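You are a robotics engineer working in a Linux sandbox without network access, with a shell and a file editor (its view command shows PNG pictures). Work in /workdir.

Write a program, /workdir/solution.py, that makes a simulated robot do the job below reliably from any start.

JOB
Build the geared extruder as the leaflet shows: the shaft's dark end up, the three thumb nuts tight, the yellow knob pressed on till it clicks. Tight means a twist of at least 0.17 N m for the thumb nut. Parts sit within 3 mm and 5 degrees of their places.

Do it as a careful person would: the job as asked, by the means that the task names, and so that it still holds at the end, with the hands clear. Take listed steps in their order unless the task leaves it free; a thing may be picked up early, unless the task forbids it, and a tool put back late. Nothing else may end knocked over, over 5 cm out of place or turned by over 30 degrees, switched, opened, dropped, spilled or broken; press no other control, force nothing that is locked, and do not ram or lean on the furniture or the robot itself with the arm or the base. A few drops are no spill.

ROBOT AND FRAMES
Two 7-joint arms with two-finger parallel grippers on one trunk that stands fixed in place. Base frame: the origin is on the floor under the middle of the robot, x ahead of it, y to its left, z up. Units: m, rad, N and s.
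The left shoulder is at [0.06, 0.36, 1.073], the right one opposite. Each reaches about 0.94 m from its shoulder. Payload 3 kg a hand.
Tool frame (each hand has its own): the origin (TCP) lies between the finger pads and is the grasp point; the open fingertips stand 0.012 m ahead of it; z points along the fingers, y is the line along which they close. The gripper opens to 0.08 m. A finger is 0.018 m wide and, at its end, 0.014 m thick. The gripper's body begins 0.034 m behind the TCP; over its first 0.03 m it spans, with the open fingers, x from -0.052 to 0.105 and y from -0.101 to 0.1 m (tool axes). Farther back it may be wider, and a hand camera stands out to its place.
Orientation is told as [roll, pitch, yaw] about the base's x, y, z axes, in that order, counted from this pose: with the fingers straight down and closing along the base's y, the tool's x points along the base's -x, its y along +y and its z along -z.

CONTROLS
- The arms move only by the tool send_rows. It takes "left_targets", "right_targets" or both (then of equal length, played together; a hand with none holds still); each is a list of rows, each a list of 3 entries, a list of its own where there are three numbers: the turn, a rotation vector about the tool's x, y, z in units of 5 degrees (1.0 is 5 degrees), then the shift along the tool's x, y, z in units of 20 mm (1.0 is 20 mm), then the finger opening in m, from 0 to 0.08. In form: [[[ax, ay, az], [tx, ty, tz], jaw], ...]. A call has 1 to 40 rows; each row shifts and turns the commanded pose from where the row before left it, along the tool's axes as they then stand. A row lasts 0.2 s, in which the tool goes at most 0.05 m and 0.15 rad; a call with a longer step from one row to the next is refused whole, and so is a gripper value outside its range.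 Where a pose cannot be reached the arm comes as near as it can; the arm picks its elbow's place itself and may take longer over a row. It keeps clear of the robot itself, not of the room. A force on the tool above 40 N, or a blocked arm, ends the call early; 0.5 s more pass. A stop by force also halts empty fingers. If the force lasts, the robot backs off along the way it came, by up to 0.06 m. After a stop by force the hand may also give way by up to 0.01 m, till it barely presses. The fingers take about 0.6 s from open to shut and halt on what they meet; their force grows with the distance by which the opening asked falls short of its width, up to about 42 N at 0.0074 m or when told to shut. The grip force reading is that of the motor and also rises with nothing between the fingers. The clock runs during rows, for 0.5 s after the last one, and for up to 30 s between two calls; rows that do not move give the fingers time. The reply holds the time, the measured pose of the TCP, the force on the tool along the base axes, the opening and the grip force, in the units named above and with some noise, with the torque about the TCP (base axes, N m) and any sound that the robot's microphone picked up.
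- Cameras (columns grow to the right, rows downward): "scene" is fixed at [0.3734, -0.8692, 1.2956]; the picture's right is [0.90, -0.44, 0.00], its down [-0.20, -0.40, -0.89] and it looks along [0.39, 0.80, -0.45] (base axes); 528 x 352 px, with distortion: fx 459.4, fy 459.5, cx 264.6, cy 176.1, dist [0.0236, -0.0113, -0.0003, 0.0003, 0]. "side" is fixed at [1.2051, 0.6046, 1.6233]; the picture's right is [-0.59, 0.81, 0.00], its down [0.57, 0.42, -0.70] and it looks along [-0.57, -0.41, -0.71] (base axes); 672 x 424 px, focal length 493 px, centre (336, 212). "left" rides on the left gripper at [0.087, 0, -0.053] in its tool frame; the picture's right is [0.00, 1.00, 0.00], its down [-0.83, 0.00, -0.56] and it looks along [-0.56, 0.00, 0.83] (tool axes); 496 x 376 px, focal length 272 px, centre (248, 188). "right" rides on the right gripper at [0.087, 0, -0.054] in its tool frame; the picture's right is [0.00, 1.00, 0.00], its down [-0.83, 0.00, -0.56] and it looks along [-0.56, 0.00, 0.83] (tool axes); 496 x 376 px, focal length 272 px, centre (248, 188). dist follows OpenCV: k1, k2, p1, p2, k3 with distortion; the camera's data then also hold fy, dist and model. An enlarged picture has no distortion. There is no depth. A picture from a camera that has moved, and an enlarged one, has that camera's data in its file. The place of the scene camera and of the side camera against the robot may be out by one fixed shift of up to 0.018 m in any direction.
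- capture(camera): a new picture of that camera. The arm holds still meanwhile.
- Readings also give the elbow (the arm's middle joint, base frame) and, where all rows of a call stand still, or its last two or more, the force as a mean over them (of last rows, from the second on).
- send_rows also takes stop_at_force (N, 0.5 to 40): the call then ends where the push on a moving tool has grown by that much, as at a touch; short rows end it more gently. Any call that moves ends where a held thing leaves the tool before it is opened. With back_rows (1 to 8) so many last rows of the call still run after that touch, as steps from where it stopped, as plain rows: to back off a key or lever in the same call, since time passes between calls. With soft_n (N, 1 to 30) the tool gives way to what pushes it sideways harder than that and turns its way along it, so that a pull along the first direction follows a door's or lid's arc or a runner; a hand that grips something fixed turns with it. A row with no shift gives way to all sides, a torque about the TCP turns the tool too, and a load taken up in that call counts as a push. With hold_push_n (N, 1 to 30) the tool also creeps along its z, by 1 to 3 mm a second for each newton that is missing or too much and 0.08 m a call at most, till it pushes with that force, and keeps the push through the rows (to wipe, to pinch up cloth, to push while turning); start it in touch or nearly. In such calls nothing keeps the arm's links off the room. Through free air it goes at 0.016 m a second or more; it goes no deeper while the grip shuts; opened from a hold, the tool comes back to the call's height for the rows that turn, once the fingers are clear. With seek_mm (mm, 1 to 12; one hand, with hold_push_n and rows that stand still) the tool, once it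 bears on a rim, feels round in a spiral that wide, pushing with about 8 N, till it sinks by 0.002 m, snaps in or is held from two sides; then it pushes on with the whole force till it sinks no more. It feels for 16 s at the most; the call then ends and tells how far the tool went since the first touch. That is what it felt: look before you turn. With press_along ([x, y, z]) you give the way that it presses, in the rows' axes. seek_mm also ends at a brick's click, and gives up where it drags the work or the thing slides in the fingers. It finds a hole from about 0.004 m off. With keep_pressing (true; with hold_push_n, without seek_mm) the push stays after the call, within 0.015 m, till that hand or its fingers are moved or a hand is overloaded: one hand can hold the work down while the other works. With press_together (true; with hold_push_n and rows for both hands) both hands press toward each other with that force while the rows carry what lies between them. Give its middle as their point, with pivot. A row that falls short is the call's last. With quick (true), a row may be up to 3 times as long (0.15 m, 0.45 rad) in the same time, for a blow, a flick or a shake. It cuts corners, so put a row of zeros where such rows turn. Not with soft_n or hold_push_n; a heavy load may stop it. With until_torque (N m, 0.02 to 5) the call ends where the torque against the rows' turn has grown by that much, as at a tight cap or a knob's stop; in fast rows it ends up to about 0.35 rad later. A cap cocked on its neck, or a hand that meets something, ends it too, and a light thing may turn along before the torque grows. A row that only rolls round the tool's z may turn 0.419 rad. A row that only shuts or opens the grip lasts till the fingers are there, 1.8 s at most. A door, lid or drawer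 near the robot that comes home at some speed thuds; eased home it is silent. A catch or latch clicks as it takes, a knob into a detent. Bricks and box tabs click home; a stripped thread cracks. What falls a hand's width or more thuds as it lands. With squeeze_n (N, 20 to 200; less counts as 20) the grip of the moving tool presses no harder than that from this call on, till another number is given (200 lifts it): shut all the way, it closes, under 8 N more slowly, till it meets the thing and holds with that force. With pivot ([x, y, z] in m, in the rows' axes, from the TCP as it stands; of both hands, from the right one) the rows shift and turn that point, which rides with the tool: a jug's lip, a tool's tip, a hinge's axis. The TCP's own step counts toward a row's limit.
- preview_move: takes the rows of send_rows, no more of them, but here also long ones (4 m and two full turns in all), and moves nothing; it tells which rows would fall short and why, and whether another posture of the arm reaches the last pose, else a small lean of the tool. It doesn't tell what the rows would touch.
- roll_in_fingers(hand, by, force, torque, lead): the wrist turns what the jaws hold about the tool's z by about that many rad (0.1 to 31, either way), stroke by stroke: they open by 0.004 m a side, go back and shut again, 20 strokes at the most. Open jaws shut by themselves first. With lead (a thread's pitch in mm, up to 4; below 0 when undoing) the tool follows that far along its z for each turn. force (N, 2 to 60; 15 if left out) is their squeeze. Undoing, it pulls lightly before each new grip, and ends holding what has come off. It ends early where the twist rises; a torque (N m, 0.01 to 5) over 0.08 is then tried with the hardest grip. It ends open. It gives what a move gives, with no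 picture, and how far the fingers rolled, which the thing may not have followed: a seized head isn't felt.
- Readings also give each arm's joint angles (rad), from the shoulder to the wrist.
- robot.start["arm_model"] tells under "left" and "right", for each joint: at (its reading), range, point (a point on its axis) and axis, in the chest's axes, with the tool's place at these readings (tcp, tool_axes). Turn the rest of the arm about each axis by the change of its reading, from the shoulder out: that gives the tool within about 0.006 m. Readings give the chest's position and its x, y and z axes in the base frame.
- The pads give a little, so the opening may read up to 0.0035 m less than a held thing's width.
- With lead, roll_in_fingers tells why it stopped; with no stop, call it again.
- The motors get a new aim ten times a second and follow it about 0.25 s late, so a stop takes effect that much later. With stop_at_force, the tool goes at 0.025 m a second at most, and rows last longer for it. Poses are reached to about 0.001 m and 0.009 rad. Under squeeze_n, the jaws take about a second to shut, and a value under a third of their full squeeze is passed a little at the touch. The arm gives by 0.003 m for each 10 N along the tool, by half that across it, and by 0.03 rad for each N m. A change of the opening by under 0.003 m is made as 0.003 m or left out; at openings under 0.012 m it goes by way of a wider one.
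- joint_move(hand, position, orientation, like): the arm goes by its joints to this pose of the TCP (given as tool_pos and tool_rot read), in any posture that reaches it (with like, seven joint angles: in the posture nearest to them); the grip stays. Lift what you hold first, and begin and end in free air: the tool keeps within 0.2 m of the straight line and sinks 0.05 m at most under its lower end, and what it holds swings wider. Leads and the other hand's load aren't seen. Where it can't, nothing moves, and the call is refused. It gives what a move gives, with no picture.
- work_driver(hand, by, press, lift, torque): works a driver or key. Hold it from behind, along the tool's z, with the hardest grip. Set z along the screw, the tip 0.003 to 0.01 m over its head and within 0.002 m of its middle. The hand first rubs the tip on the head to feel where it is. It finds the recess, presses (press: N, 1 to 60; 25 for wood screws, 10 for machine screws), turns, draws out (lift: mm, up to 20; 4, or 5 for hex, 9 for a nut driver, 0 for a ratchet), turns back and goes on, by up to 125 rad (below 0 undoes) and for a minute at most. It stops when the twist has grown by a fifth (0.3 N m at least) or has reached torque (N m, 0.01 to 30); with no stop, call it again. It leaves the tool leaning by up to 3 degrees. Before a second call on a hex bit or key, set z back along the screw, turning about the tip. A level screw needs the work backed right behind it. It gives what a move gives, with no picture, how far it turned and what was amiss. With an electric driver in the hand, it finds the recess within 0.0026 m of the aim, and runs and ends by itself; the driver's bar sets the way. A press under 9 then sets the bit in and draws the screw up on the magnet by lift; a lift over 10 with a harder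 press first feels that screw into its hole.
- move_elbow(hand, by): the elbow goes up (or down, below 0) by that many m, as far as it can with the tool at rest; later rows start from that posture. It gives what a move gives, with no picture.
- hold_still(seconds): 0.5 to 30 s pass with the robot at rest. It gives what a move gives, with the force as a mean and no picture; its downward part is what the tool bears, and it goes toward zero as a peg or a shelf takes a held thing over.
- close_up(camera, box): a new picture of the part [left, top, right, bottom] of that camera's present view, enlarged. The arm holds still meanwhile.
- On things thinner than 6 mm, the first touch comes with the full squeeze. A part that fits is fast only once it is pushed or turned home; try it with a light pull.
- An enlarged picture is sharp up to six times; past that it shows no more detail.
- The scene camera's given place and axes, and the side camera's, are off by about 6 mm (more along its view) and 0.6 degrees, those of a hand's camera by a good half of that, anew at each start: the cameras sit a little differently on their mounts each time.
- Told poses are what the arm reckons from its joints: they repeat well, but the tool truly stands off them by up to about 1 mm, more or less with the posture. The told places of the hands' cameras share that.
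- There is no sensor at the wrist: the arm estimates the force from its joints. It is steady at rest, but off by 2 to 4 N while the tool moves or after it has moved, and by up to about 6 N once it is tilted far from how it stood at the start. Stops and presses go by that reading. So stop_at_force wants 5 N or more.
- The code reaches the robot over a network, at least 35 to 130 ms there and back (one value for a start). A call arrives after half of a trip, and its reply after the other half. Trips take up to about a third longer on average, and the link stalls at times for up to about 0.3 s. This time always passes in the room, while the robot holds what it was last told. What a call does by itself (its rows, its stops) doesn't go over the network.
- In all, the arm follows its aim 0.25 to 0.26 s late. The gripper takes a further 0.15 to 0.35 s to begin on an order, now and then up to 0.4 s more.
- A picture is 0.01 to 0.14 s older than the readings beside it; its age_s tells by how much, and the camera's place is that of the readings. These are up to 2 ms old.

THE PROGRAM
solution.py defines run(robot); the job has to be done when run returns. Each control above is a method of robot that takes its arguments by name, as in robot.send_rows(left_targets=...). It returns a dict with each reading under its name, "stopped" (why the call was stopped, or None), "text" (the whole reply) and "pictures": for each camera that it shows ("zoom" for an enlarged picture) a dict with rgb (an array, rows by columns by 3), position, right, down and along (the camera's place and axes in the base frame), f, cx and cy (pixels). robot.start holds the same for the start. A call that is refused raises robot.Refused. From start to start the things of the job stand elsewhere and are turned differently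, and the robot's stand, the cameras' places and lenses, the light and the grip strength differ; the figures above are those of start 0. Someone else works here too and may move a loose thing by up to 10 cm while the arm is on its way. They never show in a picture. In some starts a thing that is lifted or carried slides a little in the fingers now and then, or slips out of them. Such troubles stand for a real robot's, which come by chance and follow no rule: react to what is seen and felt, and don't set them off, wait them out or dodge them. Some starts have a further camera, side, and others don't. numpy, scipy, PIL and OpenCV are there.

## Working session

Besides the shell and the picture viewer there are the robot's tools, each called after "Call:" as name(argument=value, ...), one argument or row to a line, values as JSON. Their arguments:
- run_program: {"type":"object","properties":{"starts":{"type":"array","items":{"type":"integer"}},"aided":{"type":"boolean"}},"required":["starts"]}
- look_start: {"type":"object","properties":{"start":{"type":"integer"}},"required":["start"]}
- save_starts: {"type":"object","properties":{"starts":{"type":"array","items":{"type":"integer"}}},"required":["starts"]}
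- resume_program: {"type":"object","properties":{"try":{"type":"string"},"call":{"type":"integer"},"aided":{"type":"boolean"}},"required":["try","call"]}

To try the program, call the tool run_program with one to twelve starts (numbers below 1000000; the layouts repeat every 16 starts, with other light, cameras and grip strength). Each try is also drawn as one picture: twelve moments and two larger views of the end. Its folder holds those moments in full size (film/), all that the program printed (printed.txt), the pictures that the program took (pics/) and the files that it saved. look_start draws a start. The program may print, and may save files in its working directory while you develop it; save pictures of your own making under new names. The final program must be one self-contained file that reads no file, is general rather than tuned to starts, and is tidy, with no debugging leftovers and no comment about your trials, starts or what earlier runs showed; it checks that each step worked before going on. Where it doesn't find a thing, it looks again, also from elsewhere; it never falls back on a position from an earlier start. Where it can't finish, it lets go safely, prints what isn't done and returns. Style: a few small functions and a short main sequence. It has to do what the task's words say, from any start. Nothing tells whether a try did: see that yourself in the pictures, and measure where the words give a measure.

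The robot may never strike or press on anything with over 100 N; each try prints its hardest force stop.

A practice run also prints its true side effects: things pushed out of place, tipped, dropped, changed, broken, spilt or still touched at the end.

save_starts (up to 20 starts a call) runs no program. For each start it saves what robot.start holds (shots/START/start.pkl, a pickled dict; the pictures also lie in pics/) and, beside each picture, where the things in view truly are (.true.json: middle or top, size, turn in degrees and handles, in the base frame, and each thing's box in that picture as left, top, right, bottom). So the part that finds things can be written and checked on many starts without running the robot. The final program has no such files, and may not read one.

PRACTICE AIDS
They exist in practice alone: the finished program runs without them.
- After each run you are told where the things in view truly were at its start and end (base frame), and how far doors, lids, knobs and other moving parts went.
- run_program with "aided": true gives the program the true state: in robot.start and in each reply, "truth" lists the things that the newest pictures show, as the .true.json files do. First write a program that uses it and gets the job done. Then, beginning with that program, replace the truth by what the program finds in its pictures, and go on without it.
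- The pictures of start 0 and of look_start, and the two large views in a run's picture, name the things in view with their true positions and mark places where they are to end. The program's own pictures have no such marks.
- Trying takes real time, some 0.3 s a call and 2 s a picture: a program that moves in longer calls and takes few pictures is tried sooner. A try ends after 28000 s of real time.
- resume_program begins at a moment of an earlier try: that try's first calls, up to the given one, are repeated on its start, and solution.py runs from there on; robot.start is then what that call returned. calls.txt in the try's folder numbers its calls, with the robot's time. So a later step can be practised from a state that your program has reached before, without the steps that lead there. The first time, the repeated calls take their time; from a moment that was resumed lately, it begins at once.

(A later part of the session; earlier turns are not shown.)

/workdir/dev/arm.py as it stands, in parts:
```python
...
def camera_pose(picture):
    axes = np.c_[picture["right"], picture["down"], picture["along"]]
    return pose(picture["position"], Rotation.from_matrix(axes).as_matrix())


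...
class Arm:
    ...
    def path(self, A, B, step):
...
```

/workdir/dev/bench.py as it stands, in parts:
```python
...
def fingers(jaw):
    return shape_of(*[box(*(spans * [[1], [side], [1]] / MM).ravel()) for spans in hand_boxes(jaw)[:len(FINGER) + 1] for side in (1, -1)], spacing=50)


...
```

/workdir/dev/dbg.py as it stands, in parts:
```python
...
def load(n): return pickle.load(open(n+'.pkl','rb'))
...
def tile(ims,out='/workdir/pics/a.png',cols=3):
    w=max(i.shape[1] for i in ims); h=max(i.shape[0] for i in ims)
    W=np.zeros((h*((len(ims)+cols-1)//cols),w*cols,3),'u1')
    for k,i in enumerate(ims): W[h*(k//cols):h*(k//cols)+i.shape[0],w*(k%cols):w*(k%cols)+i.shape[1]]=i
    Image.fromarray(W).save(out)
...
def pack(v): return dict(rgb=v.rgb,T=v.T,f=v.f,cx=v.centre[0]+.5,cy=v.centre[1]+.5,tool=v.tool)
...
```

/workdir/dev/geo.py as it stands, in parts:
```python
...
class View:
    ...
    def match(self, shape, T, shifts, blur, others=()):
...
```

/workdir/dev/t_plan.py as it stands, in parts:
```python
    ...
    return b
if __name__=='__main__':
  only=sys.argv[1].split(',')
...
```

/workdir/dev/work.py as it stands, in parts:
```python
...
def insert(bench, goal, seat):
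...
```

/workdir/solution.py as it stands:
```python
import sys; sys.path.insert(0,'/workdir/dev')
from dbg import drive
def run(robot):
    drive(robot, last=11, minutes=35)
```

```bash
cd /workdir/dev; for s in 53 54 58; do echo "=== $s"; ./lg 031_start$s | grep -v "^ feel\|^ lifted\|checkpoint\|File\|~~\|raise\|FAILED\|costs" | cut -c1-130 | head -24; done
```

```text
=== 53
bearing direct left cost 8.1 g 5.1 tilt 0>0 lean 29>29 w22 tcp [ 1.5 0. 18.8] z -2.0 closing 112 call 147 cpu 171
 f028_bearing score 0.66 moved [ 0.64 -1.21 -0.31] tilt 0.5
 f029_bearing score 0.58 moved [ 1.16 -1.26 -0.12] tilt 0.4
 in hand [-1.36 0.58 0.89] [-0.15 -0.43 0.23]
 slid [ 0.4 -0.2 1.9] [-0.3 -0.4 0.1] F [-0.2, -1.8, 5.8] w 0.0202 c158 t331 
 f032_bearing score 0.64 moved [0.41 0.12 2.69] tilt 5.3
 seated at [-0.12 0.41 2.69]
 push right cost 0.4 pitch 0 tcp [ -0.01 -42. 13.4 ]
 pushed [2.5 0.5 3.3] [ 0.5 -3. -0.4] F [0.2, -2.6, 3.1] w 0.08 c169 t353 
 f035_bearing score 0.80 moved [-0.79 1.03 6.71] tilt 2.0
 seated at [-1.04 -0.79 6.7 ]
 push right cost 0.4 pitch 0 tcp [ -0.01 -42. 13.4 ]
 pushed [1.7 0.5 2.7] [ 0.8 -3.6 -0.4] F [-1.5, -1.8, 3.6] w 0.08 c177 t366 
 f038_bearing score 0.79 moved [-0.81 1.14 7.02] tilt 1.7
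 seated at [-1.15 -0.81 7.02]
The bearing: it stands 7 mm proud.
 [call 187 says: right hand out of reach, approached as far as the arm can: row 4 (row 4: the arm is stretched; short by 0.036 m a
 v039_bearing score 0.61 like 0.00 weight 1 at [795.9 -12.5 801.2] tilt 0.0 low 57.7
bearing direct left cost 8.1 g 5.1 tilt 0>0 lean 29>29 w22 tcp [ 1.5 0. 18.8] z -2.0 closing 112 call 216 cpu 222
 f041_bearing score 0.62 moved [-0.66 -0.67 -0.37] tilt 0.5
 f042_bearing score 0.61 moved [ 1.01 -1.3 0.17] tilt 0.3
 in hand [-1.47 0.43 0.61] [-0.27 -0.12 0.1 ]
 slid [ 0.2 -1.5 7.8] [-0.3 -0.1 -0.2] F [0.0, -1.1, 4.1] w 0.02 c227 t463 
 f044_bearing score 0.65 moved [ 0.26 -0.88 0.04] tilt 5.0
=== 54
bearing direct left cost 8.1 g 5.1 tilt 0>0 lean 29>29 w22 tcp [ 1.5 0. 18.8] z -2.0 closing 112 call 145 cpu 165
 f028_bearing score 0.58 moved [-0.05 -0.65 -0.54] tilt 0.2
 f029_bearing score 0.59 moved [ 0.79 -0.79 0.38] tilt 0.3
 in hand [-1.08 0.43 0.18] [ 0.26 0.2 -0.06]
 slid [0.4 0.5 2. ] [ 0.2 -0.1 -0.1] F [-1.1, -2.8, 3.0] w 0.0202 c156 t319 
 f032_bearing score 0.67 moved [0.51 0.08 3.04] tilt 5.4
 seated at [-0.09 0.51 3.04]
 push right cost 0.4 pitch 0 tcp [ 0. -41.99 13.4 ]
 pushed [ 2.5 -0.7 2.9] [ 0.7 -3.2 -0.3] F [-1.2, -0.3, 3.6] w 0.08 c169 t342 
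 f035_bearing score 0.84 moved [-0.31 0.69 6.32] tilt 3.2
 seated at [-0.69 -0.3 6.32]
 push right cost 0.4 pitch 0 tcp [ 0. -42. 13.4]
 pushed [ 2.3 -0.1 2.6] [ 0.7 -3.4 -0.5] F [-1.7, -0.5, 3.6] w 0.08 c177 t355 
 f038_bearing score 0.84 moved [-0.3 0.69 6.28] tilt 3.1
 seated at [-0.68 -0.3 6.28]
The bearing: it stands 6 mm proud.
 [call 187 says: right hand out of reach, approached as far as the arm can: row 4 (row 4: the arm is stretched; short by 0.036 m a
 v039_bearing score 0.83 like 0.00 weight 3 at [796. -13.6 800.4] tilt 0.0 low 56.9
 v041_bearing score 0.29 like 0.00 weight -4 at [683.5 329.3 755.7] tilt 56.5 low 4.8
 v042_bearing score 0.31 like 0.00 weight -3 at [682.8 279. 756. ] tilt 56.9 low 5.7
bearing direct left cost 8.1 g 5.1 tilt 0>0 lean 29>29 w22 tcp [ 1.5 0. 18.8] z -2.0 closing 112 call 229 cpu 217
 f043_bearing score 0.66 moved [ 0.61 -0.99 -0.48] tilt 0.5
 f044_bearing score 0.55 moved [ 0.83 -0.91 0.61] tilt 0.5
 in hand [-1.31 0.43 0.03] [-0.07 0.08 0.06]
=== 58
bearing direct right cost 7.1 g 4.9 tilt 0>0 lean 16>16 w22 tcp [ 4.1 0. 18. ] z -2.0 closing -158 call 143 cpu 173
 f028_bearing score 0.65 moved [ 1.52 0.53 -0.27] tilt 0.4
 f029_bearing score 0.68 moved [-1.22 -0.77 1.08] tilt 0.3
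 in hand [ 1.07 -0.24 -1.43] [ 0.31 0.08 -0.12]
 slid [0.7 0.4 2.4] [ 0.2 -0. 0.1] F [-0.8, -1.4, 0.7] w 0.02 c153 t320 
 f031_bearing score 0.60 moved [-1.27 -0.68 0.56] tilt 2.2
 in hand [ 1.21 -0.13 -0.95] [ 0.04 -1.92 -0.09]
 f032_base score 0.12 moved [-5.06 0.7 -0.14] tilt 0.7
The bearing: the base is not where it was.
 v033_bearing score 0.70 like 0.00 weight 16 at [644.4 46. 743.6] tilt 12.8 low -2.0
bearing direct right cost 6.3 g 3.4 tilt 13>0 lean 13>0 w22 tcp [-5. 0. 16.] z -2.0 closing -158 call 178 cpu 179
 f034_bearing score 0.29 moved [1.92 0.23 0.03] tilt 12.5
The bearing: it is not where it was.
 v035_bearing score 0.79 like 0.00 weight 23 at [644.7 46. 743.3] tilt 0.0 low -0.2
bearing direct right cost 5.5 g 2.6 tilt 0>0 lean 0>0 w22 tcp [ 0. 0. 16.] z -2.0 closing -90 call 190 cpu 185
 f036_bearing score 0.63 moved [ 0.81 0.24 -0.14] tilt 0.3
 f037_bearing score 0.55 moved [ 0.69 1.82 -1.26] tilt 0.5
 in hand [-1.82 -0.69 1.26] [-0.18 -0.27 -0.01]
 f038_base score 0.13 moved [-4.49 0.25 0.12] tilt 0.3
The bearing: the base is not where it was.
bench.Trouble: the bearing could not be mounted

00:54:22 184.967799879
```

```bash
cd /workdir/runs; ls -d 0[12]* | tr '\n' ' '; echo; sed -n '/checkpoint 10 /,$p' 031_start50/log.txt | sed 's/  */ /g' | cut -c1-190 | sed -n '28,62p'; grep -l "checkpoint 1[01] " 0[12]*/*.txt
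```

```text
010_start7 010_start8 011_start7 012_start7 013_start7 014_start7 014_start8 015_start8 016_start10 016_start8 017_start10 018_start10 019_start10 019_start7 019_start8 020_start10 021_start10 022_start10 023_start10 024_start10 025_start10 026_start10 027_start10 028_start0 028_start1 028_start11 028_start12 028_start13 028_start2 028_start3 028_start4 028_start5 028_start6 028_start7 028_start9 029_start10 029_start14 029_start15 029_start17 029_start18 029_start20 029_start8 
 f113_bearing score 0.67 moved [-0.74 0.99 10.09] turned [-7.9 -1.1 0.4] at [ 794. -113.6 847.5] tilt 8.1
 seated at [-0.96 -0.72 10.09]
 push right cost 2.7 pitch 0 tcp [30.33 17.51 59. ]
 f114_base score 0.67 moved [ 0.04 -0.01 0.24] turned [ 0. -0.1 -0. ] at [ 794.9 -114.7 798. ] tilt 0.2
 [call 441 stopped: stopped in row 15 (right hand): force]
 [call 442 stopped: stopped in row 14 (right hand): force]
 pushed [0.1 0.9 7.2] [2.3 0.3 0.3] F [-1.2, -1.9, 1.8] w 0.0799 c442 t848 
 f115_base score 0.63 moved [ 0.07 0. -0.05] turned [-0.2 -0.4 0.2] at [ 794.9 -114.7 798. ] tilt 0.7
 f116_bearing score 0.67 moved [ 0.83 -0.2 9.27] turned [-4.6 -1.1 0.4] at [ 795.4 -114.7 846.8] tilt 5.2
 seated at [0.26 0.93 9.26]
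The bearing: it stands 9 mm proud.
 v117_bearing score 0.84 like 0.00 weight 60 at [ 794.7 -114.6 851.1] tilt 5.6 low 106.5
bearing direct right cost 4.5 g 2.6 tilt 6>1 lean 6>1 w22 tcp [ 0. 0. 16.] z 43.6 closing -90 call 455 cpu 169
 f118_bearing score 0.60 moved [ 0.55 -0.23 -0.61] turned [-0.5 -0.9 2.2] at [ 795.4 -115.2 847. ] tilt 6.4
 at grasp [-0. -0.7 -0.4] [ 0.2 -0.1 -0. ] F [-2.5, -0.2, 0.8] w 0.032 c459 t877 
 lifted [ 0.3 -0.3 19.9] [ 0.2 -0.1 -0. ] F [-3.0, 0.8, -0.5] w 0.0205 c461 t880 
 f119_bearing score 0.59 moved [-0.5 1.97 -0.59] turned [-0.2 -0.3 0. ] at [ 795.5 -112.4 879.1] tilt 1.5
 in hand [-1.97 0.51 0.57] [ 0.35 0.17 -0.03]
 f120_base score 0.62 moved [ 0.15 -0.31 0.03] turned [-0.3 0.2 -0.1] at [ 795.1 -115. 798. ] tilt 0.7
 f121_shaft score 0.32 moved [-0.01 -0.01 0. ] turned [ 0.5 -0.3 0. ] at [ 795. -115.3 791.6] tilt 0.4
 [call 465 stopped: stopped in row 3 (right hand): force]
 slid [-0.1 -1.5 24.9] [ 0.2 -0.1 0.2] F [-2.0, 0.6, 1.8] w 0.0205 c465 t884 
 feel [-0.3 0.3 -0.4] [ 0. -0.2 0. ] F [-1.6, -0.5, 9.6] w 0.0205 c466 t886 
 feel [ 0.4 0.3 -0.3] [-0.1 0.3 -0. ] F [-1.8, 0.5, 4.2] w 0.0205 c467 t887 
 feel [-0.9 1. -0.1] [ 0.3 -0.2 -0. ] F [-0.8, 1.1, 5.1] w 0.0205 c468 t888 
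 feel [ 0.6 -1.9 -5.3] [-0.3 0.3 -0.1] F [-3.8, 2.0, -1.4] w 0.0205 c469 t890 
 [call 470 stopped: stopped in row 4 (right hand): force]
 slid [ 0.2 -0.4 13.8] [-0. -0.1 0. ] F [-2.9, 0.6, 0.7] w 0.0205 c470 t892 
 feel [ 0.4 0.1 -0.4] [ 0.1 -0.2 0. ] F [-3.6, -0.7, 9.4] w 0.0205 c471 t893 
 feel [ 0.5 -0.2 -0.4] [ 0. -0. 0.1] F [-3.6, -0.2, 6.6] w 0.0205 c472 t894 
 feel [-1.5 0.8 -0.4] [ 0. -0. -0.4] F [-1.8, -0.2, 3.7] w 0.0205 c473 t896 
 feel [ 1. -1. -7.8] [-0.1 0.1 0.1] F [-3.8, 0.4, 0.1] w 0.0205 c474 t897 
 slid [-0.3 -0.3 3.3] [ 0.1 -0.2 0. ] F [-3.4, 1.7, 5.9] w 0.0205 c475 t899 
 feel [ 0. 0.6 -2.3] [ 0. -0. 0.] F [-3.1, 1.7, 6.3] w 0.0205 c476 t900 
 feel [ 0.4 0.5 -4.6] [-0. 0.1 0.1] F [-3.2, 2.2, 3.3] w 0.0205 c477 t902 
014_start7/log.txt
014_start8/log.txt
019_start10/log.txt
019_start7/log.txt
021_start10/log.txt
```

```bash
cd /workdir/runs; python - <<'E'
import sys; sys.path.insert(0,'/workdir/dev')
from dbg import *
import glob
fs=['031_start50/f106*','031_start50/f110*','031_start50/f113*','031_start50/f029*','031_start49/f032*','031_start53/f035*']
tile([np.array(Image.open(glob.glob(f)[0])) for f in fs])
E
```

```text
(no output)
```

View /workdir/pics/a.png

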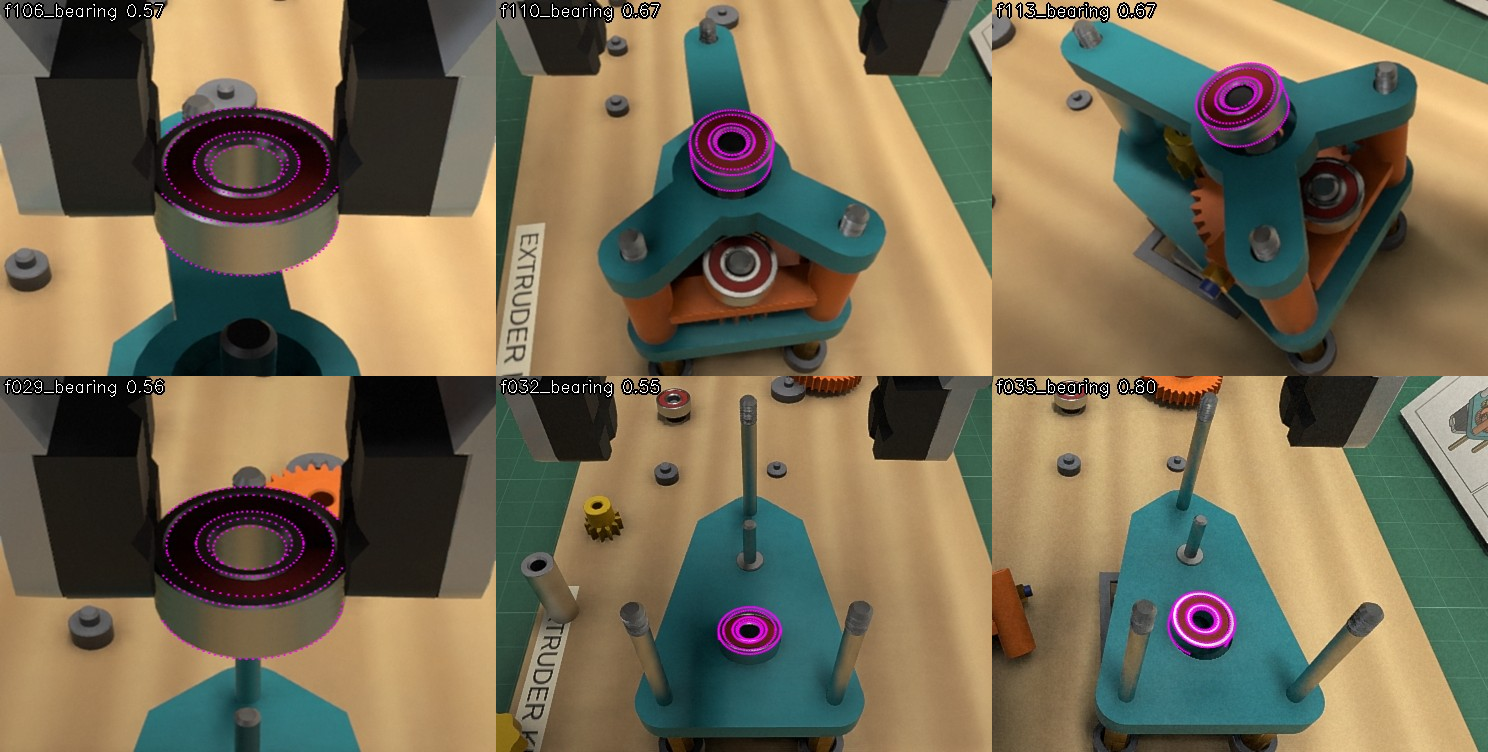

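```bash
cd /workdir/runs; for r in 014_start7 014_start8 019_start10 019_start7 021_start10; do echo "=== $r"; sed -n '/checkpoint 10 /,/checkpoint 11 /p' $r/log.txt | sed 's/  */ /g; s/ turned \[[^]]*\] at \[[^]]*\]//' | grep -v "_base score 0.[5-9]" | cut -c1-150 | head -24; done; echo; for r in 020_start10 021_start10 022_start10; do echo "=== $r"; cat $r/solution.py | head -40; done
```

```text
=== 014_start7
== checkpoint 10 call 190 t 412
 costs [None, np.float64(14.2), np.float64(2.9)]
bearing staging left cost 2.9 pitch 0 tcp [ 0. 0. 15.] z -58.0 closing 121 call 190
 f055_bearing score 0.18 moved [0.5 0.17 0.2 ] tilt 0.8
 at grasp [0.12 0.1 0.1 ] [ 0.11 0.21 -0.14]
 gripped t436 [745.7 245.5 769.8] [-0.008, 0.012, 0.391] F [1.1, -1.4, -0.4] T [0.12, -0.03, 0.08] w 0.0207 26.8 
 costs [np.float64(14.1), np.float64(14.2), np.float64(3.4)]
bearing direct right cost 14.1 pitch -12 tcp [ 4. 0. 17.05] z 43.6 closing -113 call 201
 f056_bearing score 0.17 moved [-0.34 0.86 -3.44] tilt 9.2
 at grasp [ 0.39 -0.52 0.15] [-0.06 -0.06 0.03]
 gripped t475 [641.8 6.1 752.8] [0.0, -0.047, 2.096] F [-0.9, 0.8, 2.0] T [-0.14, -0.2, -0.04] w 0.0 18.4 
 f057_bearing score 0.12 moved [0.4 0.23 0.76] tilt 1.5
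 in hand [-0.52 -0.27 -0.66] tool [ 6.32 -0.28 15.37]
 f059_shaft score 0.72 moved [0.01 0.02 0.02] tilt 0.3
 shaft lean [ 0.22 0.18 -0. ]
 entered [ 0.74 0.53 10.18] [-0.13 0.01 -0.27] [-1.3, 1.7, 7.9]
 [call 214 stopped: stopped in row 6 (right hand): force]
 lowered [ 0.34 0.23 10.28] [-0.09 -0.5 0.14] [-1.7, 1.4, 2.6] base z 53.9 call 214 t 485.5
 sought [ 0.24 -1.77 9.78] [ 0.19 -0.26 -0.47] [-1.4, 1.9, 9.1] base z 53.4 call 215 t 502.7
 
 f060_bearing score 0.17 moved [ 0.07 -0.02 -0.1 ] tilt 0.6
 seated at [-0. 0.04 39.5 ]
== checkpoint 11 call 218 t 506
=== 014_start8
== checkpoint 10 call 201 t 427
 costs [None, None, np.float64(2.9)]
=== 019_start10
== checkpoint 10 call 203 t 372
wall 16:58:33 cpu 15
 costs [7.0, 5.0, 2.4]
bearing direct left cost 7.0 pitch -22 tcp [ 0.92 0. 17.17] z 43.6 closing 142 call 203
 f068_bearing score 0.64 moved [-0.33 -1.31 -0.43] tilt 0.6
 at grasp [ 0.1 0.1 -0.3] [ 0.1 0.1 -0.1] F [-1.4, -0.2, 1.0] w 0.0316 c208 t384 
 lifted [ 0.5 0.5 19.5] [ 0.1 0.1 -0.1] F [-2.2, -0.9, -1.3] w 0.0204 c210 t387 
 f069_bearing score 0.76 moved [-0.08 -0.24 0.17] tilt 0.4
 in hand [-0.14 -0.24 -0.12] tool [ 6.85 -0.13 15.22]
 f071_shaft score 0.71 moved [-0.01 0. -0.03] tilt 0.3
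 shaft lean [-0.14 -0.11 -0. ]
 [call 214 stopped: stopped in row 14 (left hand): force]
 slid [ 0.9 -0.1 10.7] [-0. 0. -0.1] F [1.1, -0.6, 0.1] w 0.0204 c214 t395 
 feel [ 0.9 -0.3 -0.2] [-0.1 -0.3 0.1] F [1.6, -0.7, 9.7] w 0.0204 c215 t396 
 feel [ 0.4 0.2 -0.2] [-0.2 -0.2 0.1] F [0.7, 0.0, 5.5] w 0.0204 c216 t398 
 feel [-1.1 0.2 -0.5] [0.1 0.1 0.1] F [-0.6, 0.2, 5.2] w 0.0204 c217 t399 
 feel [ 0.9 -1. -0.9] [0.1 0.1 0.1] F [-0.2, -0.7, 5.5] w 0.0204 c218 t400 
 feel [ 1.7 1.3 -1.6] [0.1 0.1 0.1] F [1.0, -0.5, 6.3] w 0.0204 c219 t402 
 feel [-1.7 1.7 -1.8] [ 0.1 0.1 -0. ] F [1.5, -0.5, 5.1] w 0.0204 c220 t403 
 feel [-1.8 -1.6 -2.1] [ 0.1 0.2 -0. ] F [0.5, 0.4, 7.1] w 0.0204 c221 t404 
TROUBLE it does not slide on
=== 019_start7
== checkpoint 10 call 195 t 356
wall 16:57:22 cpu 15
bearing direct left cost 5.9 pitch -16 tcp [-0.53 0. 17.1 ] z 43.6 closing 142 call 195
 [call 196 says: stops so far: 1, the hardest at 40 N]
 [call 197 says: stops so far: 1, the hardest at 40 N]
 f068_bearing score 0.70 moved [-0.63 -0.36 -0.54] tilt 0.7
 [call 199 says: stops so far: 1, the hardest at 40 N]
 [call 200 says: stops so far: 1, the hardest at 40 N]
 at grasp [ 0.6 -0.2 -0.2] [-0.2 -0. 0. ] F [0.3, -2.2, 0.5] w 0.0316 c200 t368 
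 [call 201 says: stops so far: 1, the hardest at 40 N]
 [call 202 says: stops so far: 1, the hardest at 40 N]
 lifted [ 0.5 0.2 19.4] [-0.2 -0. 0. ] F [0.6, 0.2, -1.1] w 0.0203 c202 t372 
 [call 203 says: stops so far: 1, the hardest at 40 N]
 f069_bearing score 0.68 moved [ 0.56 -0.03 0.77] tilt 0.2
 in hand [-0.66 0.31 -0.61] tool [ 3.01 -0.11 16.05]
 f071_shaft score 0.64 moved [-0. 0.02 -0.04] tilt 1.1
 shaft lean [ 0.24 -0.98 -0. ]
 [call 206 says: stops so far: 1, the hardest at 40 N]
 [call 206 stopped: stopped in row 14 (left hand): force]
 slid [ 0.9 -1. 11. ] [-0.3 -0.1 -0.2] F [0.7, -2.1, -0.2] w 0.0203 c206 t379 
 [call 207 says: stops so far: 1, the hardest at 40 N]
 feel [ 0.9 -0.8 -0.5] [-0.3 -0.4 0. ] F [1.0, -1.2, 11.2] w 0.0203 c207 t381 
 [call 208 says: stops so far: 1, the hardest at 40 N]
 feel [ 0.7 0.4 -0.4] [0.2 0.1 0. ] F [0.8, -1.8, 5.3] w 0.0203 c208 t382 
=== 021_start10

=== 020_start10
import sys,time; sys.path.insert(0,'/workdir/dev')
from dbg import *
from work import *
np.set_printoptions(precision=2,suppress=True,linewidth=150)
def run(robot):
    sys.stdout=open('log.txt','w',buffering=1)
    robot,b=restore(robot,'/workdir/runs/019_start10/ck_0.pkl')
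    arm=b.arms[1]; arm.jaw=0; tool=arm.tool; L=b.arms[0]
    th=[t for t in b.things if t.kind is BEARING][0]; th.T=raised(seat_pose(b,STEPS[0]),.004); th.seated=True
    tl=lookouts(L,th.middle,.3); cam=tl@L.mount; k=np.argmax(cam[:,:3,2]@unit(np.array([.45,-1,-.25]))); print(cam[k,:3,2])
    b.travel_alone(L,tl[k])
    def shot(n):
        keep(arm,'own%d'%n,th.extent(.012)); keep(L,'side%d'%n,np.vstack([th.extent(.012),b.base.extent(.002)[apply(inv(b.base.T),b.base.extent(.002))[:,2]>0]]))
    note(arm,'start',tool); shot(0)
    out=unit((tool[:3,3]-arm.shoulder)*(1,1,0)); way=-Z-.2*out
    for k in range(12):
        arm.aim=tool; st=arm.send(arm.rows([pose(way*MM*1.6)@tool]*2)); note(arm,'k%d'%k,tool); print(arm.reading['right_wrist_torque'])
        if k==4: shot(1)
        if arm.reading['right_force'][2]>33: break
    shot(2)
=== 021_start10
import sys,time; sys.path.insert(0,'/workdir/dev')
from dbg import *
from work import *
np.set_printoptions(precision=2,suppress=True,linewidth=150)
def run(robot):
    sys.stdout=open('log.txt','w',buffering=1)
    robot,b=restore(robot,'/workdir/runs/019_start10/ck_10.pkl'); robot.n=222
    arm=b.arms[0]; arm.jaw=0; seat=STEPS[10]
    thing=[t for t in b.things if t.kind is BEARING and not t.seated][0]
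    t0=arm.tool; note(arm,'start',t0)
    arm.shove(22); note(arm,'shoved',t0)
    arm.wait(3); note(arm,'rest',t0)
    release(arm,.022); note(arm,'released',t0)
    thing.T=seat_pose(b,seat); thing.seated=True
    height_off(b,arm,thing,seat)
    height_off(b,push_home(b,thing,seat),thing,seat)
    checkpoint(b,robot,11)
    seat=STEPS[11]
    thing = min((t for t in b.things if t.kind is seat.kind and not t.seated), key=lambda t: norm(t.middle - b.base.middle))
    plan,direct=choose_plan(b,thing,seat); G=plan.grasp.tool
    print(direct,plan.arm.name,plan.cost,'pitch %.0f' % np.degrees(np.arctan2(G[2, 0], -G[2, 2])), 'tcp', G[:3, 3] / MM)
    held=pick(b,thing,plan); arm=plan.arm
    local=inv(b.base.T)@plan.goal
    b.travel(arm, raised(plan.goal, HOVER * MM - local[2, 3]) @ inv(held), apply(held, thing.kind.cloud))
    held = check_hold(b, arm, thing, held); look_at_base(b,arm)
    goal=raised(b.base.T@local,45.6*MM-local[2,3]); tool=goal@inv(held)
    pickle.dump((held,goal,arm.name),open('nut.pkl','wb'))
    thing.T=goal; thing.seated=True
    checkpoint(b,robot,12)
    glide(arm,tool,(0,3*MM,7*MM),force=5); note(arm,'down',tool); print(arm.reading['text'])
    arm.wait(3); note(arm,'rest',tool)
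    keep(arm,'nut',thing.extent(.015))
=== 022_start10
import sys,time; sys.path.insert(0,'/workdir/dev')
from dbg import *
from work import *
np.set_printoptions(precision=2,suppress=True,linewidth=150)
def run(robot):
    sys.stdout=open('log.txt','w',buffering=1)
    robot,b=restore(robot,'/workdir/runs/021_start10/ck_12.pkl'); robot.n=251
    held,goal,name=pickle.load(open('/workdir/runs/021_start10/nut.pkl','rb'))
    arm=b.arms[1]; arm.jaw=0; seat=STEPS[11]
    thing=[t for t in b.things if t.kind is NUT and t.seated][0]
    axis=pose(goal[:3,3])
    def log(tag):
        r=arm.reading; n=arm.tool@held; F=np.array(r[name+'_force']); Tq=np.array(r[name+'_wrist_torque'])+np.cross(arm.tool[:3,3]-goal[:3,3],F)
        print('%-8s'%tag,(n-goal)[:3,3]/MM,'yaw %.0f'%np.degrees(np.arctan2(arm.tool[1,1],arm.tool[0,1])),'F',F,'Tz %.3f %.3f'%(r[name+'_wrist_torque'][2],Tq[2]),'w',arm.width,'c%d t%.1f'%(robot.n,r['time_s']))
    angles=-np.radians(np.arange(0,200,5)); tools=np.array(swept(axis,arm.tool,angles)); print('strain',arm.strain(tools))
    n=np.argmin(np.r_[arm.strain(tools)<.8,False])-1
    arm.press(4); log('press')
    for k in range(0,n-3,4):
        arm.press(4,[pose((0,0,(arm.aim-tools[0])[2,3]))@T for T in tools[k+1:k+5]]); log('turn')
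    z=(arm.tool@held-goal)[2,3]
    arm.move(raised(arm.aim,.003)); log('ease')
    release(arm,.024); thing.T=raised(arm.tool@held,(goal-arm.tool@held)[2,3]+z)
    thing.T=height_off(b,arm,thing,seat); z=(thing.T-goal)[2,3]; thing.T=raised(thing.T,-z)
    arm,first,span,g=widest_stroke(b,thing,seat,b.arms); name=arm.name; G=g.tool
    print(name,np.degrees(span),'pitch %.0f'%np.degrees(np.arctan2(G[2,0],-G[2,2])),G[:3,3]/MM,g.cost)
    held=inv(G); goal=seat_pose(b,seat); axis=pose(goal[:3,3])
    arm.jaw=g.width+.007; b.travel(arm,raised(first,.03)); glide(arm,first); log('there')
    tools=swept(axis,first,-np.linspace(0,span,int(span/.14)+2))
    for s in range(16):
        arm.grip(0); log('grip%d'%s)
        st=arm.send(arm.rows(tools[1:]),until_torque=.12); log('turned')
        if st: arm.wait(3); log('still'); break
        arm.grip(g.width+.007)
        arm.send(arm.rows(tools[::-3]+[first]*3,3),quick=True); log('back')
        if s%4==0: keep(arm,'nut%d'%s,thing.extent(.015))
    pickle.dump((held,goal,arm.name,first,span),open('nut.pkl','wb')); checkpoint(b,robot,13)
```

```bash
cd /workdir/runs; sed 's/  */ /g; s/ turned \[[^]]*\] at \[[^]]*\]//' 021_start10/log.txt | cut -c1-150 | head -20; echo; sed 's/  */ /g' 020_start10/log.txt | cut -c1-150 | head -30; grep -n "BEARING = " -A2 /tmp/*kit* ../dev/kit.py 2>/dev/null | head; grep -h "in hand" 019_start*/log.txt | head -30; python - <<'E'
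import json,glob
for f in glob.glob('/workdir/shots/8/pics/*scene.true.json'):
    for t in json.load(open(f))['things']: print({k:v for k,v in t.items() if k in('name','size','centre')})
E
```

```text
 start [0. 0. 0.] [-0. -0. -0.] F [0.5, 0.7, 6.2] w 0.0204 c222 t406 
 [call 223 stopped: stopped in row 15 (left hand): force]
 shoved [-0.7 1.1 -8.2] [ 0. -0.5 0. ] F [-1.8, -0.2, 1.8] w 0.0204 c223 t409 
 rest [-0.4 1.1 -8.2] [0.1 0.1 0.1] F [-0.4, -0.3, 1.3] w 0.0204 c224 t411 
 released [-1.6 0.8 21.3] [-0. 0.2 0.1] F [1.2, -1.3, -0.4] w 0.0253 c226 t414 
 f001_base score 0.77 moved [-0.22 0.23 -0.02] tilt 0.0
 f002_bearing score 0.71 moved [-0.01 -0.01 5.08] tilt 1.7
 seated at [ 0.01 -0.01 5.08]
 push right cost 1.5 pitch -4
 f003_base score 0.65 moved [ 0.58 0.16 -0.21] tilt 0.3
 [call 235 stopped: stopped in row 14 (right hand): force]
 pushed [0. 0.1 1.6] [ 0.2 -0.3 -0.1] F [-1.4, 1.3, 3.3] w 0.0132 c235 t432 
 f004_base score 0.64 moved [-0.06 -0.06 0.01] tilt 0.5
 f005_bearing score 0.83 moved [-0.12 -0.07 -0.03] tilt 2.6
 seated at [ 0.07 -0.12 -0.03]
== checkpoint 11 call 239 t 436
True right 1.2933786791724047 pitch -12 tcp [-2.49 -0.67 18.4 ]
 f006_nut score 0.58 moved [ 0.26 -0.79 -0.02] tilt 0.1
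 at grasp [-0.5 0.6 0.2] [-0.2 -0.1 -0.2] F [0.0, -0.1, 0.3] w 0.0331 c243 t444 
 lifted [-0.6 -0.1 19.5] [-0.1 -0. -0.2] F [0.2, 1.8, 0.2] w 0.023 c245 t447 

[ 0.41 -0.7 -0.59]
 start [0. 0. 0.] [-0. -0. 0.] F [0.0, 1.2, 3.3] w 0.0204 c23 t58 
 k0 [ 0. 0.1 -0.8] [ 0.1 -0.1 0.1] F [0.9, 2.4, 3.7] w 0.0204 c26 t62 
[-0.25, -0.19, -0.04]
 k1 [ 0. 0.1 -0.8] [ 0.1 -0.1 0.1] F [0.3, 2.0, 5.4] w 0.0204 c27 t64 
[-0.22, -0.2, -0.05]
 k2 [-0.1 0.1 -0.8] [ 0.1 -0.2 0.1] F [0.4, 0.7, 8.3] w 0.0204 c28 t64 
[-0.25, -0.16, -0.04]
 k3 [-0.1 0.1 -0.9] [ 0.1 -0.4 -0. ] F [-0.9, 0.1, 11.3] w 0.0204 c29 t66 
[-0.25, -0.14, -0.03]
 k4 [-0.1 0.1 -0.9] [ 0.2 -0.5 -0. ] F [0.9, 1.5, 12.3] w 0.0204 c30 t66 
[-0.23, -0.19, -0.05]
 k5 [-0.1 0.1 -0.9] [ 0.2 -0.5 -0. ] F [-0.4, 1.0, 15.1] w 0.0204 c33 t68 
[-0.25, -0.17, -0.04]
 k6 [-0.1 0.2 -1.2] [ 0.1 -0.7 0. ] F [-1.8, 0.4, 18.6] w 0.0204 c34 t69 
[-0.34, -0.15, -0.09]
 k7 [-0.1 0.2 -1.2] [-0. -0.7 0. ] F [-2.9, -0.4, 20.8] w 0.0204 c35 t70 
[-0.39, -0.11, -0.08]
 k8 [-0.1 0.2 -1.3] [-0. -0.7 0. ] F [-1.1, 1.0, 22.9] w 0.0204 c36 t71 
[-0.4, -0.12, -0.1]
 k9 [-0.1 0.2 -1.3] [ 0. -0.8 0. ] F [-2.0, 0.8, 24.4] w 0.0204 c37 t72 
[-0.4, -0.08, -0.09]
 k10 [-0.1 0.2 -1.3] [ 0. -0.8 0. ] F [-3.5, 0.0, 27.6] w 0.0204 c38 t73 
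[-0.42, -0.06, -0.09]
 k11 [-0.1 0.2 -1.3] [ 0.1 -0.9 0. ] F [-1.5, 1.3, 28.4] w 0.0204 c39 t74 
[-0.4, -0.01, -0.08]
../dev/kit.py:61:BEARING = Kind("bearing", (.35, .11, 4.5), tube(11, 0, 7, 4.1, lead=.6), mark(6, 7), mark(9.3, 7), mark(6, 0, -1), mark(9.3, 0, -1),
../dev/kit.py-62-               grips=[(0, 0, 0, 7, 22, 0)], count=3, reversible=True)
../dev/kit.py-63-SHAFT = Kind("shaft", (.1, .16, 4.3), tube(3.9, 0, 62, edge=.9), mark(3.92, 54), grips=[(0, 0, 30, 62, 7.8, 0)])
   in hand [-0.42  0.41 -0.35] tool [ 4.05 -0.1  16.41]
   in hand [ 0.11 -0.55 -0.02] tool [16.99 -0.15 48.47]
   in hand [0.29 0.02 0.37] tool [ 0.88 -0.01 23.56]
   in hand [ 0.19 -0.28  0.17] tool [ 7.17 -0.2  25.21]
   in hand [-0.76  0.12 -0.93] tool [ 1.39 -0.27 17.19]
   in hand [-0.02 -0.06  0.03] tool [ 0.87 -0.27 15.33]
   in hand [ 0.12 -0.71 -0.29] tool [ 6.06 -0.25 23.26]
   in hand [-0.13  0.1  -0.08] tool [ 8.45  0.09 36.08]
   in hand [-0.16  0.14  0.22] tool [-7.15 -0.04 15.69]
   in hand [-0.05 -0.47 -0.32] tool [29.87  0.19  4.73]
   in hand [-0.14 -0.24 -0.12] tool [ 6.85 -0.13 15.22]
   in hand [-0.43 -0.18 -0.19] tool [ 3.14  0.04 16.12]
   in hand [-0.14  0.22 -0.41] tool [10.83 -0.15 49.33]
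   in hand [-0.01  0.39 -0.1 ] tool [ 3.53 -0.33 24.7 ]
   in hand [-0.14 -0.24 -0.34] tool [ 2.37  0.04 24.12]
   in hand [-0.14 -0.56  0.02] tool [-1.78 -0.04 17.55]
   in hand [-0.16 -0.15 -0.22] tool [ 3.18 -0.01 13.66]
   in hand [-0.17  0.09 -0.45] tool [ 2.79 -0.35 31.38]
   in hand [-0.38  0.52 -0.52] tool [ 8.76 -0.23 35.26]
   in hand [-0.37 -0.41 -0.33] tool [-2.54 -0.14 15.91]
   in hand [-0.1  -0.06 -0.3 ] tool [29.3  -0.    2.07]
   in hand [-0.66  0.31 -0.61] tool [ 3.01 -0.11 16.05]
   in hand [-0.56  0.49 -0.44] tool [-1.17  0.13 15.93]
   in hand [ 0.38  0.55 -0.26] tool [21.92  0.31 45.38]
   in hand [0.42 0.02 0.02] tool [10.79 -0.01 22.74]
   in hand [ 0.16  0.17 -0.07] tool [ 4.85  0.3  23.45]
   in hand [-0.03  0.32  0.33] tool [-2.38  0.18 18.36]
   in hand [-0.1   0.33 -0.13] tool [ 7.18 -0.15 14.89]
   in hand [ 0.1  -0.31 -0.21] tool [ 3.4   0.1  30.94]
{'name': 'sealed bearing', 'centre': [0.745, 0.025, 0.758], 'size': [0.022, 0.022, 0.007]}
{'name': 'sealed bearing', 'centre': [0.745, 0.085, 0.758], 'size': [0.022, 0.022, 0.007]}
{'name': 'sealed bearing', 'centre': [0.745, 0.145, 0.758], 'size': [0.022, 0.022, 0.007]}
{'name': 'drive shaft', 'centre': [0.745, 0.205, 0.78], 'size': [0.008, 0.008, 0.062]}
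{'name': 'large gear', 'centre': [0.82, 0.11, 0.763], 'size': [0.055, 0.055, 0.016]}
{'name': 'pinion', 'centre': [0.765, -0.013, 0.758], 'size': [0.019, 0.019, 0.018]}
{'name': 'brass drive roller', 'centre': [0.661, 0.215, 0.745], 'size': [0.014, 0.014, 0.011]}
{'name': 'nylon sleeve', 'centre': [0.855, 0.195, 0.759], 'size': [0.014, 0.014, 0.008]}
{'name': 'idler bridge', 'centre': [0.785, -0.22, 0.767], 'size': [0.028, 0.08, 0.037]}
{'name': 'long spacer', 'centre': [0.724, -0.062, 0.767], 'size': [0.014, 0.014, 0.037]}
{'name': 'bearing cover', 'centre': [0.835, -0.324, 0.763], 'size': [0.103, 0.074, 0.009]}
{'name': 'thumb nut', 'centre': [0.781, -0.49, 0.747], 'size': [0.024, 0.023, 0.014]}
{'name': 'thumb nut', 'centre': [0.693, -0.382, 0.756], 'size': [0.024, 0.023, 0.014]}
{'name': 'thumb nut', 'centre': [0.653, -0.434, 0.747], 'size': [0.024, 0.023, 0.014]}
{'name': 'feed knob', 'centre': [0.699, -0.335, 0.757], 'size': [0.026, 0.026, 0.017]}
{'name': 'extruder base', 'centre': [0.795, -0.096, 0.8], 'size': [0.106, 0.076, 0.102]}
```

```bash
cd /workdir/runs; grep -l "seek_mm" 0*/solution.py | tr '\n' ' '; echo; grep -h -B3 -A3 "sought" 01[1-8]*/log.txt 01[1-8]*/printed.txt 2>/dev/null | sed 's/  */ /g; s/ turned \[[^]]*\] at \[[^]]*\]//' | grep -v "_base score\|^ *$" | cut -c1-210 | head -70
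```

```text
 entered [-0.04 0.06 1.82] [ 0.2 -0.02 -0.13] [2.2, 0.1, 4.3]
 lowered [-0.04 0.06 1.82] [ 0.2 -0.02 -0.13] [2.1, 0.0, 4.2] base z -0.2 call 34 t 63.2
 sought [-3.04 -2.84 -0.38] [-0.18 -0.23 -0.35] [4.4, -0.3, 8.2] base z -2.4 call 35 t 80.2
 f014_bearing score 0.26 moved [-0.13 -0.07 3.84] tilt 2.3
 seated at [ 0.07 -0.12 -2.16]
--
 entered [ 1.1 -0.12 47.91] [-0.06 0.04 0.24] [0.3, -1.8, -0.1]
 [call 65 stopped: stopped in row 3 (left hand): force]
 lowered [ 1.1 -0.02 45.81] [-0.04 0.15 -0.39] [-0.9, -0.1, -0.6] base z 49.8 call 65 t 129.4
 sought [-1.6 -0.12 -1.99] [-0.05 -0.83 -0.83] [5.2, -3.5, 6.7] base z 2.0 call 66 t 149.2
 f023_gear score 0.62 moved [-0.38 0.14 2.23] tilt 1.6
 seated at [-0.15 -0.38 3.23]
--
 entered [ 0.7 -1.36 26.19] [ 0.05 -0.08 0.25] [1.0, -1.2, 8.0]
 [call 111 stopped: stopped in row 4 (left hand): force]
 lowered [ 0.4 -0.56 25.29] [ 0.14 -0.23 -0.28] [1.0, -0.4, 1.3] base z 56.3 call 111 t 224.3
 sought [-1. -2.36 25.39] [-0.08 0.03 -1.18] [0.2, -0.2, 9.1] base z 56.4 call 112 t 241.5
 f037_sleeve score 0.31 moved [-0.27 -0.3 -5.87] tilt 1.9
 seated at [ 0.31 -0.29 22.13]
--
 [call 143 stopped: stopped in row 12 (right hand): force]
 lowered [ 0.33 -0.71 9.6 ] [-0.14 -0.19 -0.18] [-3.5, 1.1, 4.1] base z 9.6 call 143 t 296.1
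 [call 144 stopped: stopped in row 3 (right hand): it sank and bears again, or is held from two sides]
 sought [ 0.03 -0.61 0.5 ] [0.04 0.25 0.17] [-2.3, -0.3, 3.7] base z 0.5 call 144 t 299.3
 f045_bridge score 0.69 moved [-0.1 -0.21 0.06] tilt 0.5
 seated at [24.21 -0.1 0.06]
--
 entered [-0.23 0.01 -0.58] [-0.02 -0.21 -0.15] [-2.5, 0.4, 2.7]
 lowered [-0.13 0.01 -0.18] [-0.02 -0.21 -0.15] [-2.6, 0.4, 2.7] base z 25.7 call 171 t 376.2
 [call 172 stopped: stopped in row 3 (right hand): the force on the tool passed its limit at 40 N (the readings are from after the stop)]
 sought [ 3.37 1.81 -0.28] [ 0.31 0.02 -0.12] [-1.1, 0.8, 1.6] base z 25.6 call 172 t 384.8
 f050_bearing score 0.15 moved [ 0.16 -0.16 -1.17] tilt 1.0
 seated at [19.84 0.16 17.23]
--
 entered [ 0.74 0.53 10.18] [-0.13 0.01 -0.27] [-1.3, 1.7, 7.9]
 [call 214 stopped: stopped in row 6 (right hand): force]
 lowered [ 0.34 0.23 10.28] [-0.09 -0.5 0.14] [-1.7, 1.4, 2.6] base z 53.9 call 214 t 485.5
 sought [ 0.24 -1.77 9.78] [ 0.19 -0.26 -0.47] [-1.4, 1.9, 9.1] base z 53.4 call 215 t 502.7
 f060_bearing score 0.17 moved [ 0.07 -0.02 -0.1 ] tilt 0.6
 seated at [-0. 0.04 39.5 ]
--
 entered [-0.1 -0.12 0.1 ] [-0.25 -0.14 0.21] [-0.9, -0.8, 1.2]
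 lowered [-0.1 -0.12 0.1 ] [-0.25 -0.14 0.21] [-0.6, -0.8, 1.1] base z -1.9 call 35 t 71.2
 sought [ 1. -0.92 -1.4 ] [ 0.21 0.09 -1.26] [-0.1, 5.2, 7.3] base z -3.4 call 36 t 88.3
 f014_bearing score 0.37 moved [0.16 0.09 2.59] tilt 3.5
 seated at [-0.08 0.16 -3.41]
--
 entered [-0.22 -0.42 0.86] [ 0.16 -0.11 -0.2 ] [-0.6, -0.2, 3.1]
 lowered [-0.22 -0.42 0.76] [ 0.16 -0.11 -0.2 ] [-0.5, -0.1, 3.1] base z 26.7 call 182 t 382.5
 sought [ 1.38 0.28 -2.14] [ 0.19 0.22 -0.17] [-5.3, 1.0, 7.1] base z 23.8 call 183 t 399.5
 f051_bearing score 0.24 moved [ 0.09 -0.16 0.25] tilt 1.8
 seated at [19.87 0.08 18.65]
```

```bash
cd /workdir/runs; ls 031_start50 | head -12; ls 031_start50/pics | wc -l; ls 031_start50/pics | sed -n '150,160p'; sed -n '152,157p' 031_start50/calls.txt | cut -c1-200; cat 031_start50/pics/$(ls 031_start50/pics | grep json | sed -n 90p); du -sh /workdir/runs; df -h /workdir | tail -1
```

```text
calls.txt
ck_0.pkl
ck_1.pkl
ck_10.pkl
ck_2.pkl
ck_3.pkl
ck_4.pkl
ck_5.pkl
ck_6.pkl
ck_7.pkl
ck_8.pkl
ck_9.pkl
360
168_zoom.png
170_zoom.json
170_zoom.png
173_zoom.json
173_zoom.png
179_zoom.json
179_zoom.png
180_zoom.json
180_zoom.png
187_zoom.json
187_zoom.png
152 279.2 s send_rows
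153 279.4 s close_up
154 279.7 s close_up
155 284.8 s send_rows
156 286.1 s send_rows
157 288.3 s send_rows
{"position": [0.7558, -0.0183, 0.8909], "right": [0.9203, 0.3908, 0.0164], "down": [0.1185, -0.3185, 0.9405], "along": [0.3728, -0.8636, -0.3395], "f": 628.5, "cx": 228.4, "cy": 66.9, "age_s": 0.073}2.5G	/workdir/runs
/dev/vda        252G  3.9G   78G   5% /
```

```bash
cd /workdir/dev; cat > t_hand.py <<'E'
import re,glob,json,os
from dbg import *
from work import *
np.set_printoptions(precision=2,suppress=True,linewidth=170)
def vec(s): return np.array([float(v) for v in s.split()])
def view_of(run,call,ck,hand,width):
    c=json.load(open('%s/pics/%03d_zoom.json'%(run,call))); c['rgb']=np.array(Image.open('%s/pics/%03d_zoom.png'%(run,call)).convert('RGB'))
    k=['left','right'].index(hand); v=View(c,camera_pose(c)@ck['trims'][k]); v.tool=camera_pose(c)@inv(ck['mounts'][k]); v.blockers=[(fingers(width),v.tool)]; return v
def in_hands(pattern='/workdir/runs/031_*'):
    out=[]
    for run in sorted(glob.glob(pattern)):
        ck=pickle.load(open(run+'/ck_0.pkl','rb')); L=open(run+'/log.txt').read().splitlines()
        zooms=sorted(int(os.path.basename(f)[:3]) for f in glob.glob(run+'/pics/*_zoom.png'))
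        for i,l in enumerate(L):
            m=re.match(r'(.*) (direct|staging) (left|right) .*lean (\d+)>(\d+)',l)
            if m: name,hand,lean=m[1],m[3],int(m[5])
            if 'lifted' in l and i+2<len(L) and 'in hand' in L[i+2]:
                call=int(re.search(r' c(\d+) ',l)[1]); w=float(re.search(r' w ([\d.]+)',l)[1]); z=min(c for c in zooms if c>call)
                m=re.search(r'moved \[(.*?)\] turned \[(.*?)\] at \[(.*?)\]',L[i+1]); moved,at=vec(m[1])*MM,vec(m[3])*MM
                out.append(dict(run=run[-2:],name=name,view=view_of(run,z,ck,hand,w),expected=at-moved,lean=lean,call=z))
    return out
if __name__=='__main__':
    H=in_hands(); print(len(H)); pickle.dump([{**h,'view':dict(pack(h['view']),width=h['view'].blockers)} for h in H],open('/tmp/hands.pkl','wb'))
    hs=[h for h in H if h['name']==sys.argv[1]]; print([(h['run'],h['lean']) for h in hs])
    tile([np.ascontiguousarray(np.clip(h['view'].rgb*1.4,0,255).astype('u1')[::-1,::-1]) for h in hs[::max(1,len(hs)//9)][:9]])
E
python t_hand.py bearing
```

```text
63
[('48', 29), ('48', 8), ('48', 16), ('48', 22), ('48', 16), ('49', 0), ('50', 0), ('50', 0), ('50', 0), ('50', 1), ('51', 0), ('51', 4), ('51', 0), ('53', 29), ('53', 29), ('53', 16), ('54', 29), ('54', 29), ('54', 29), ('55', 29), ('56', 0), ('58', 16), ('58', 0), ('59', 16), ('61', 16), ('63', 0)]
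```

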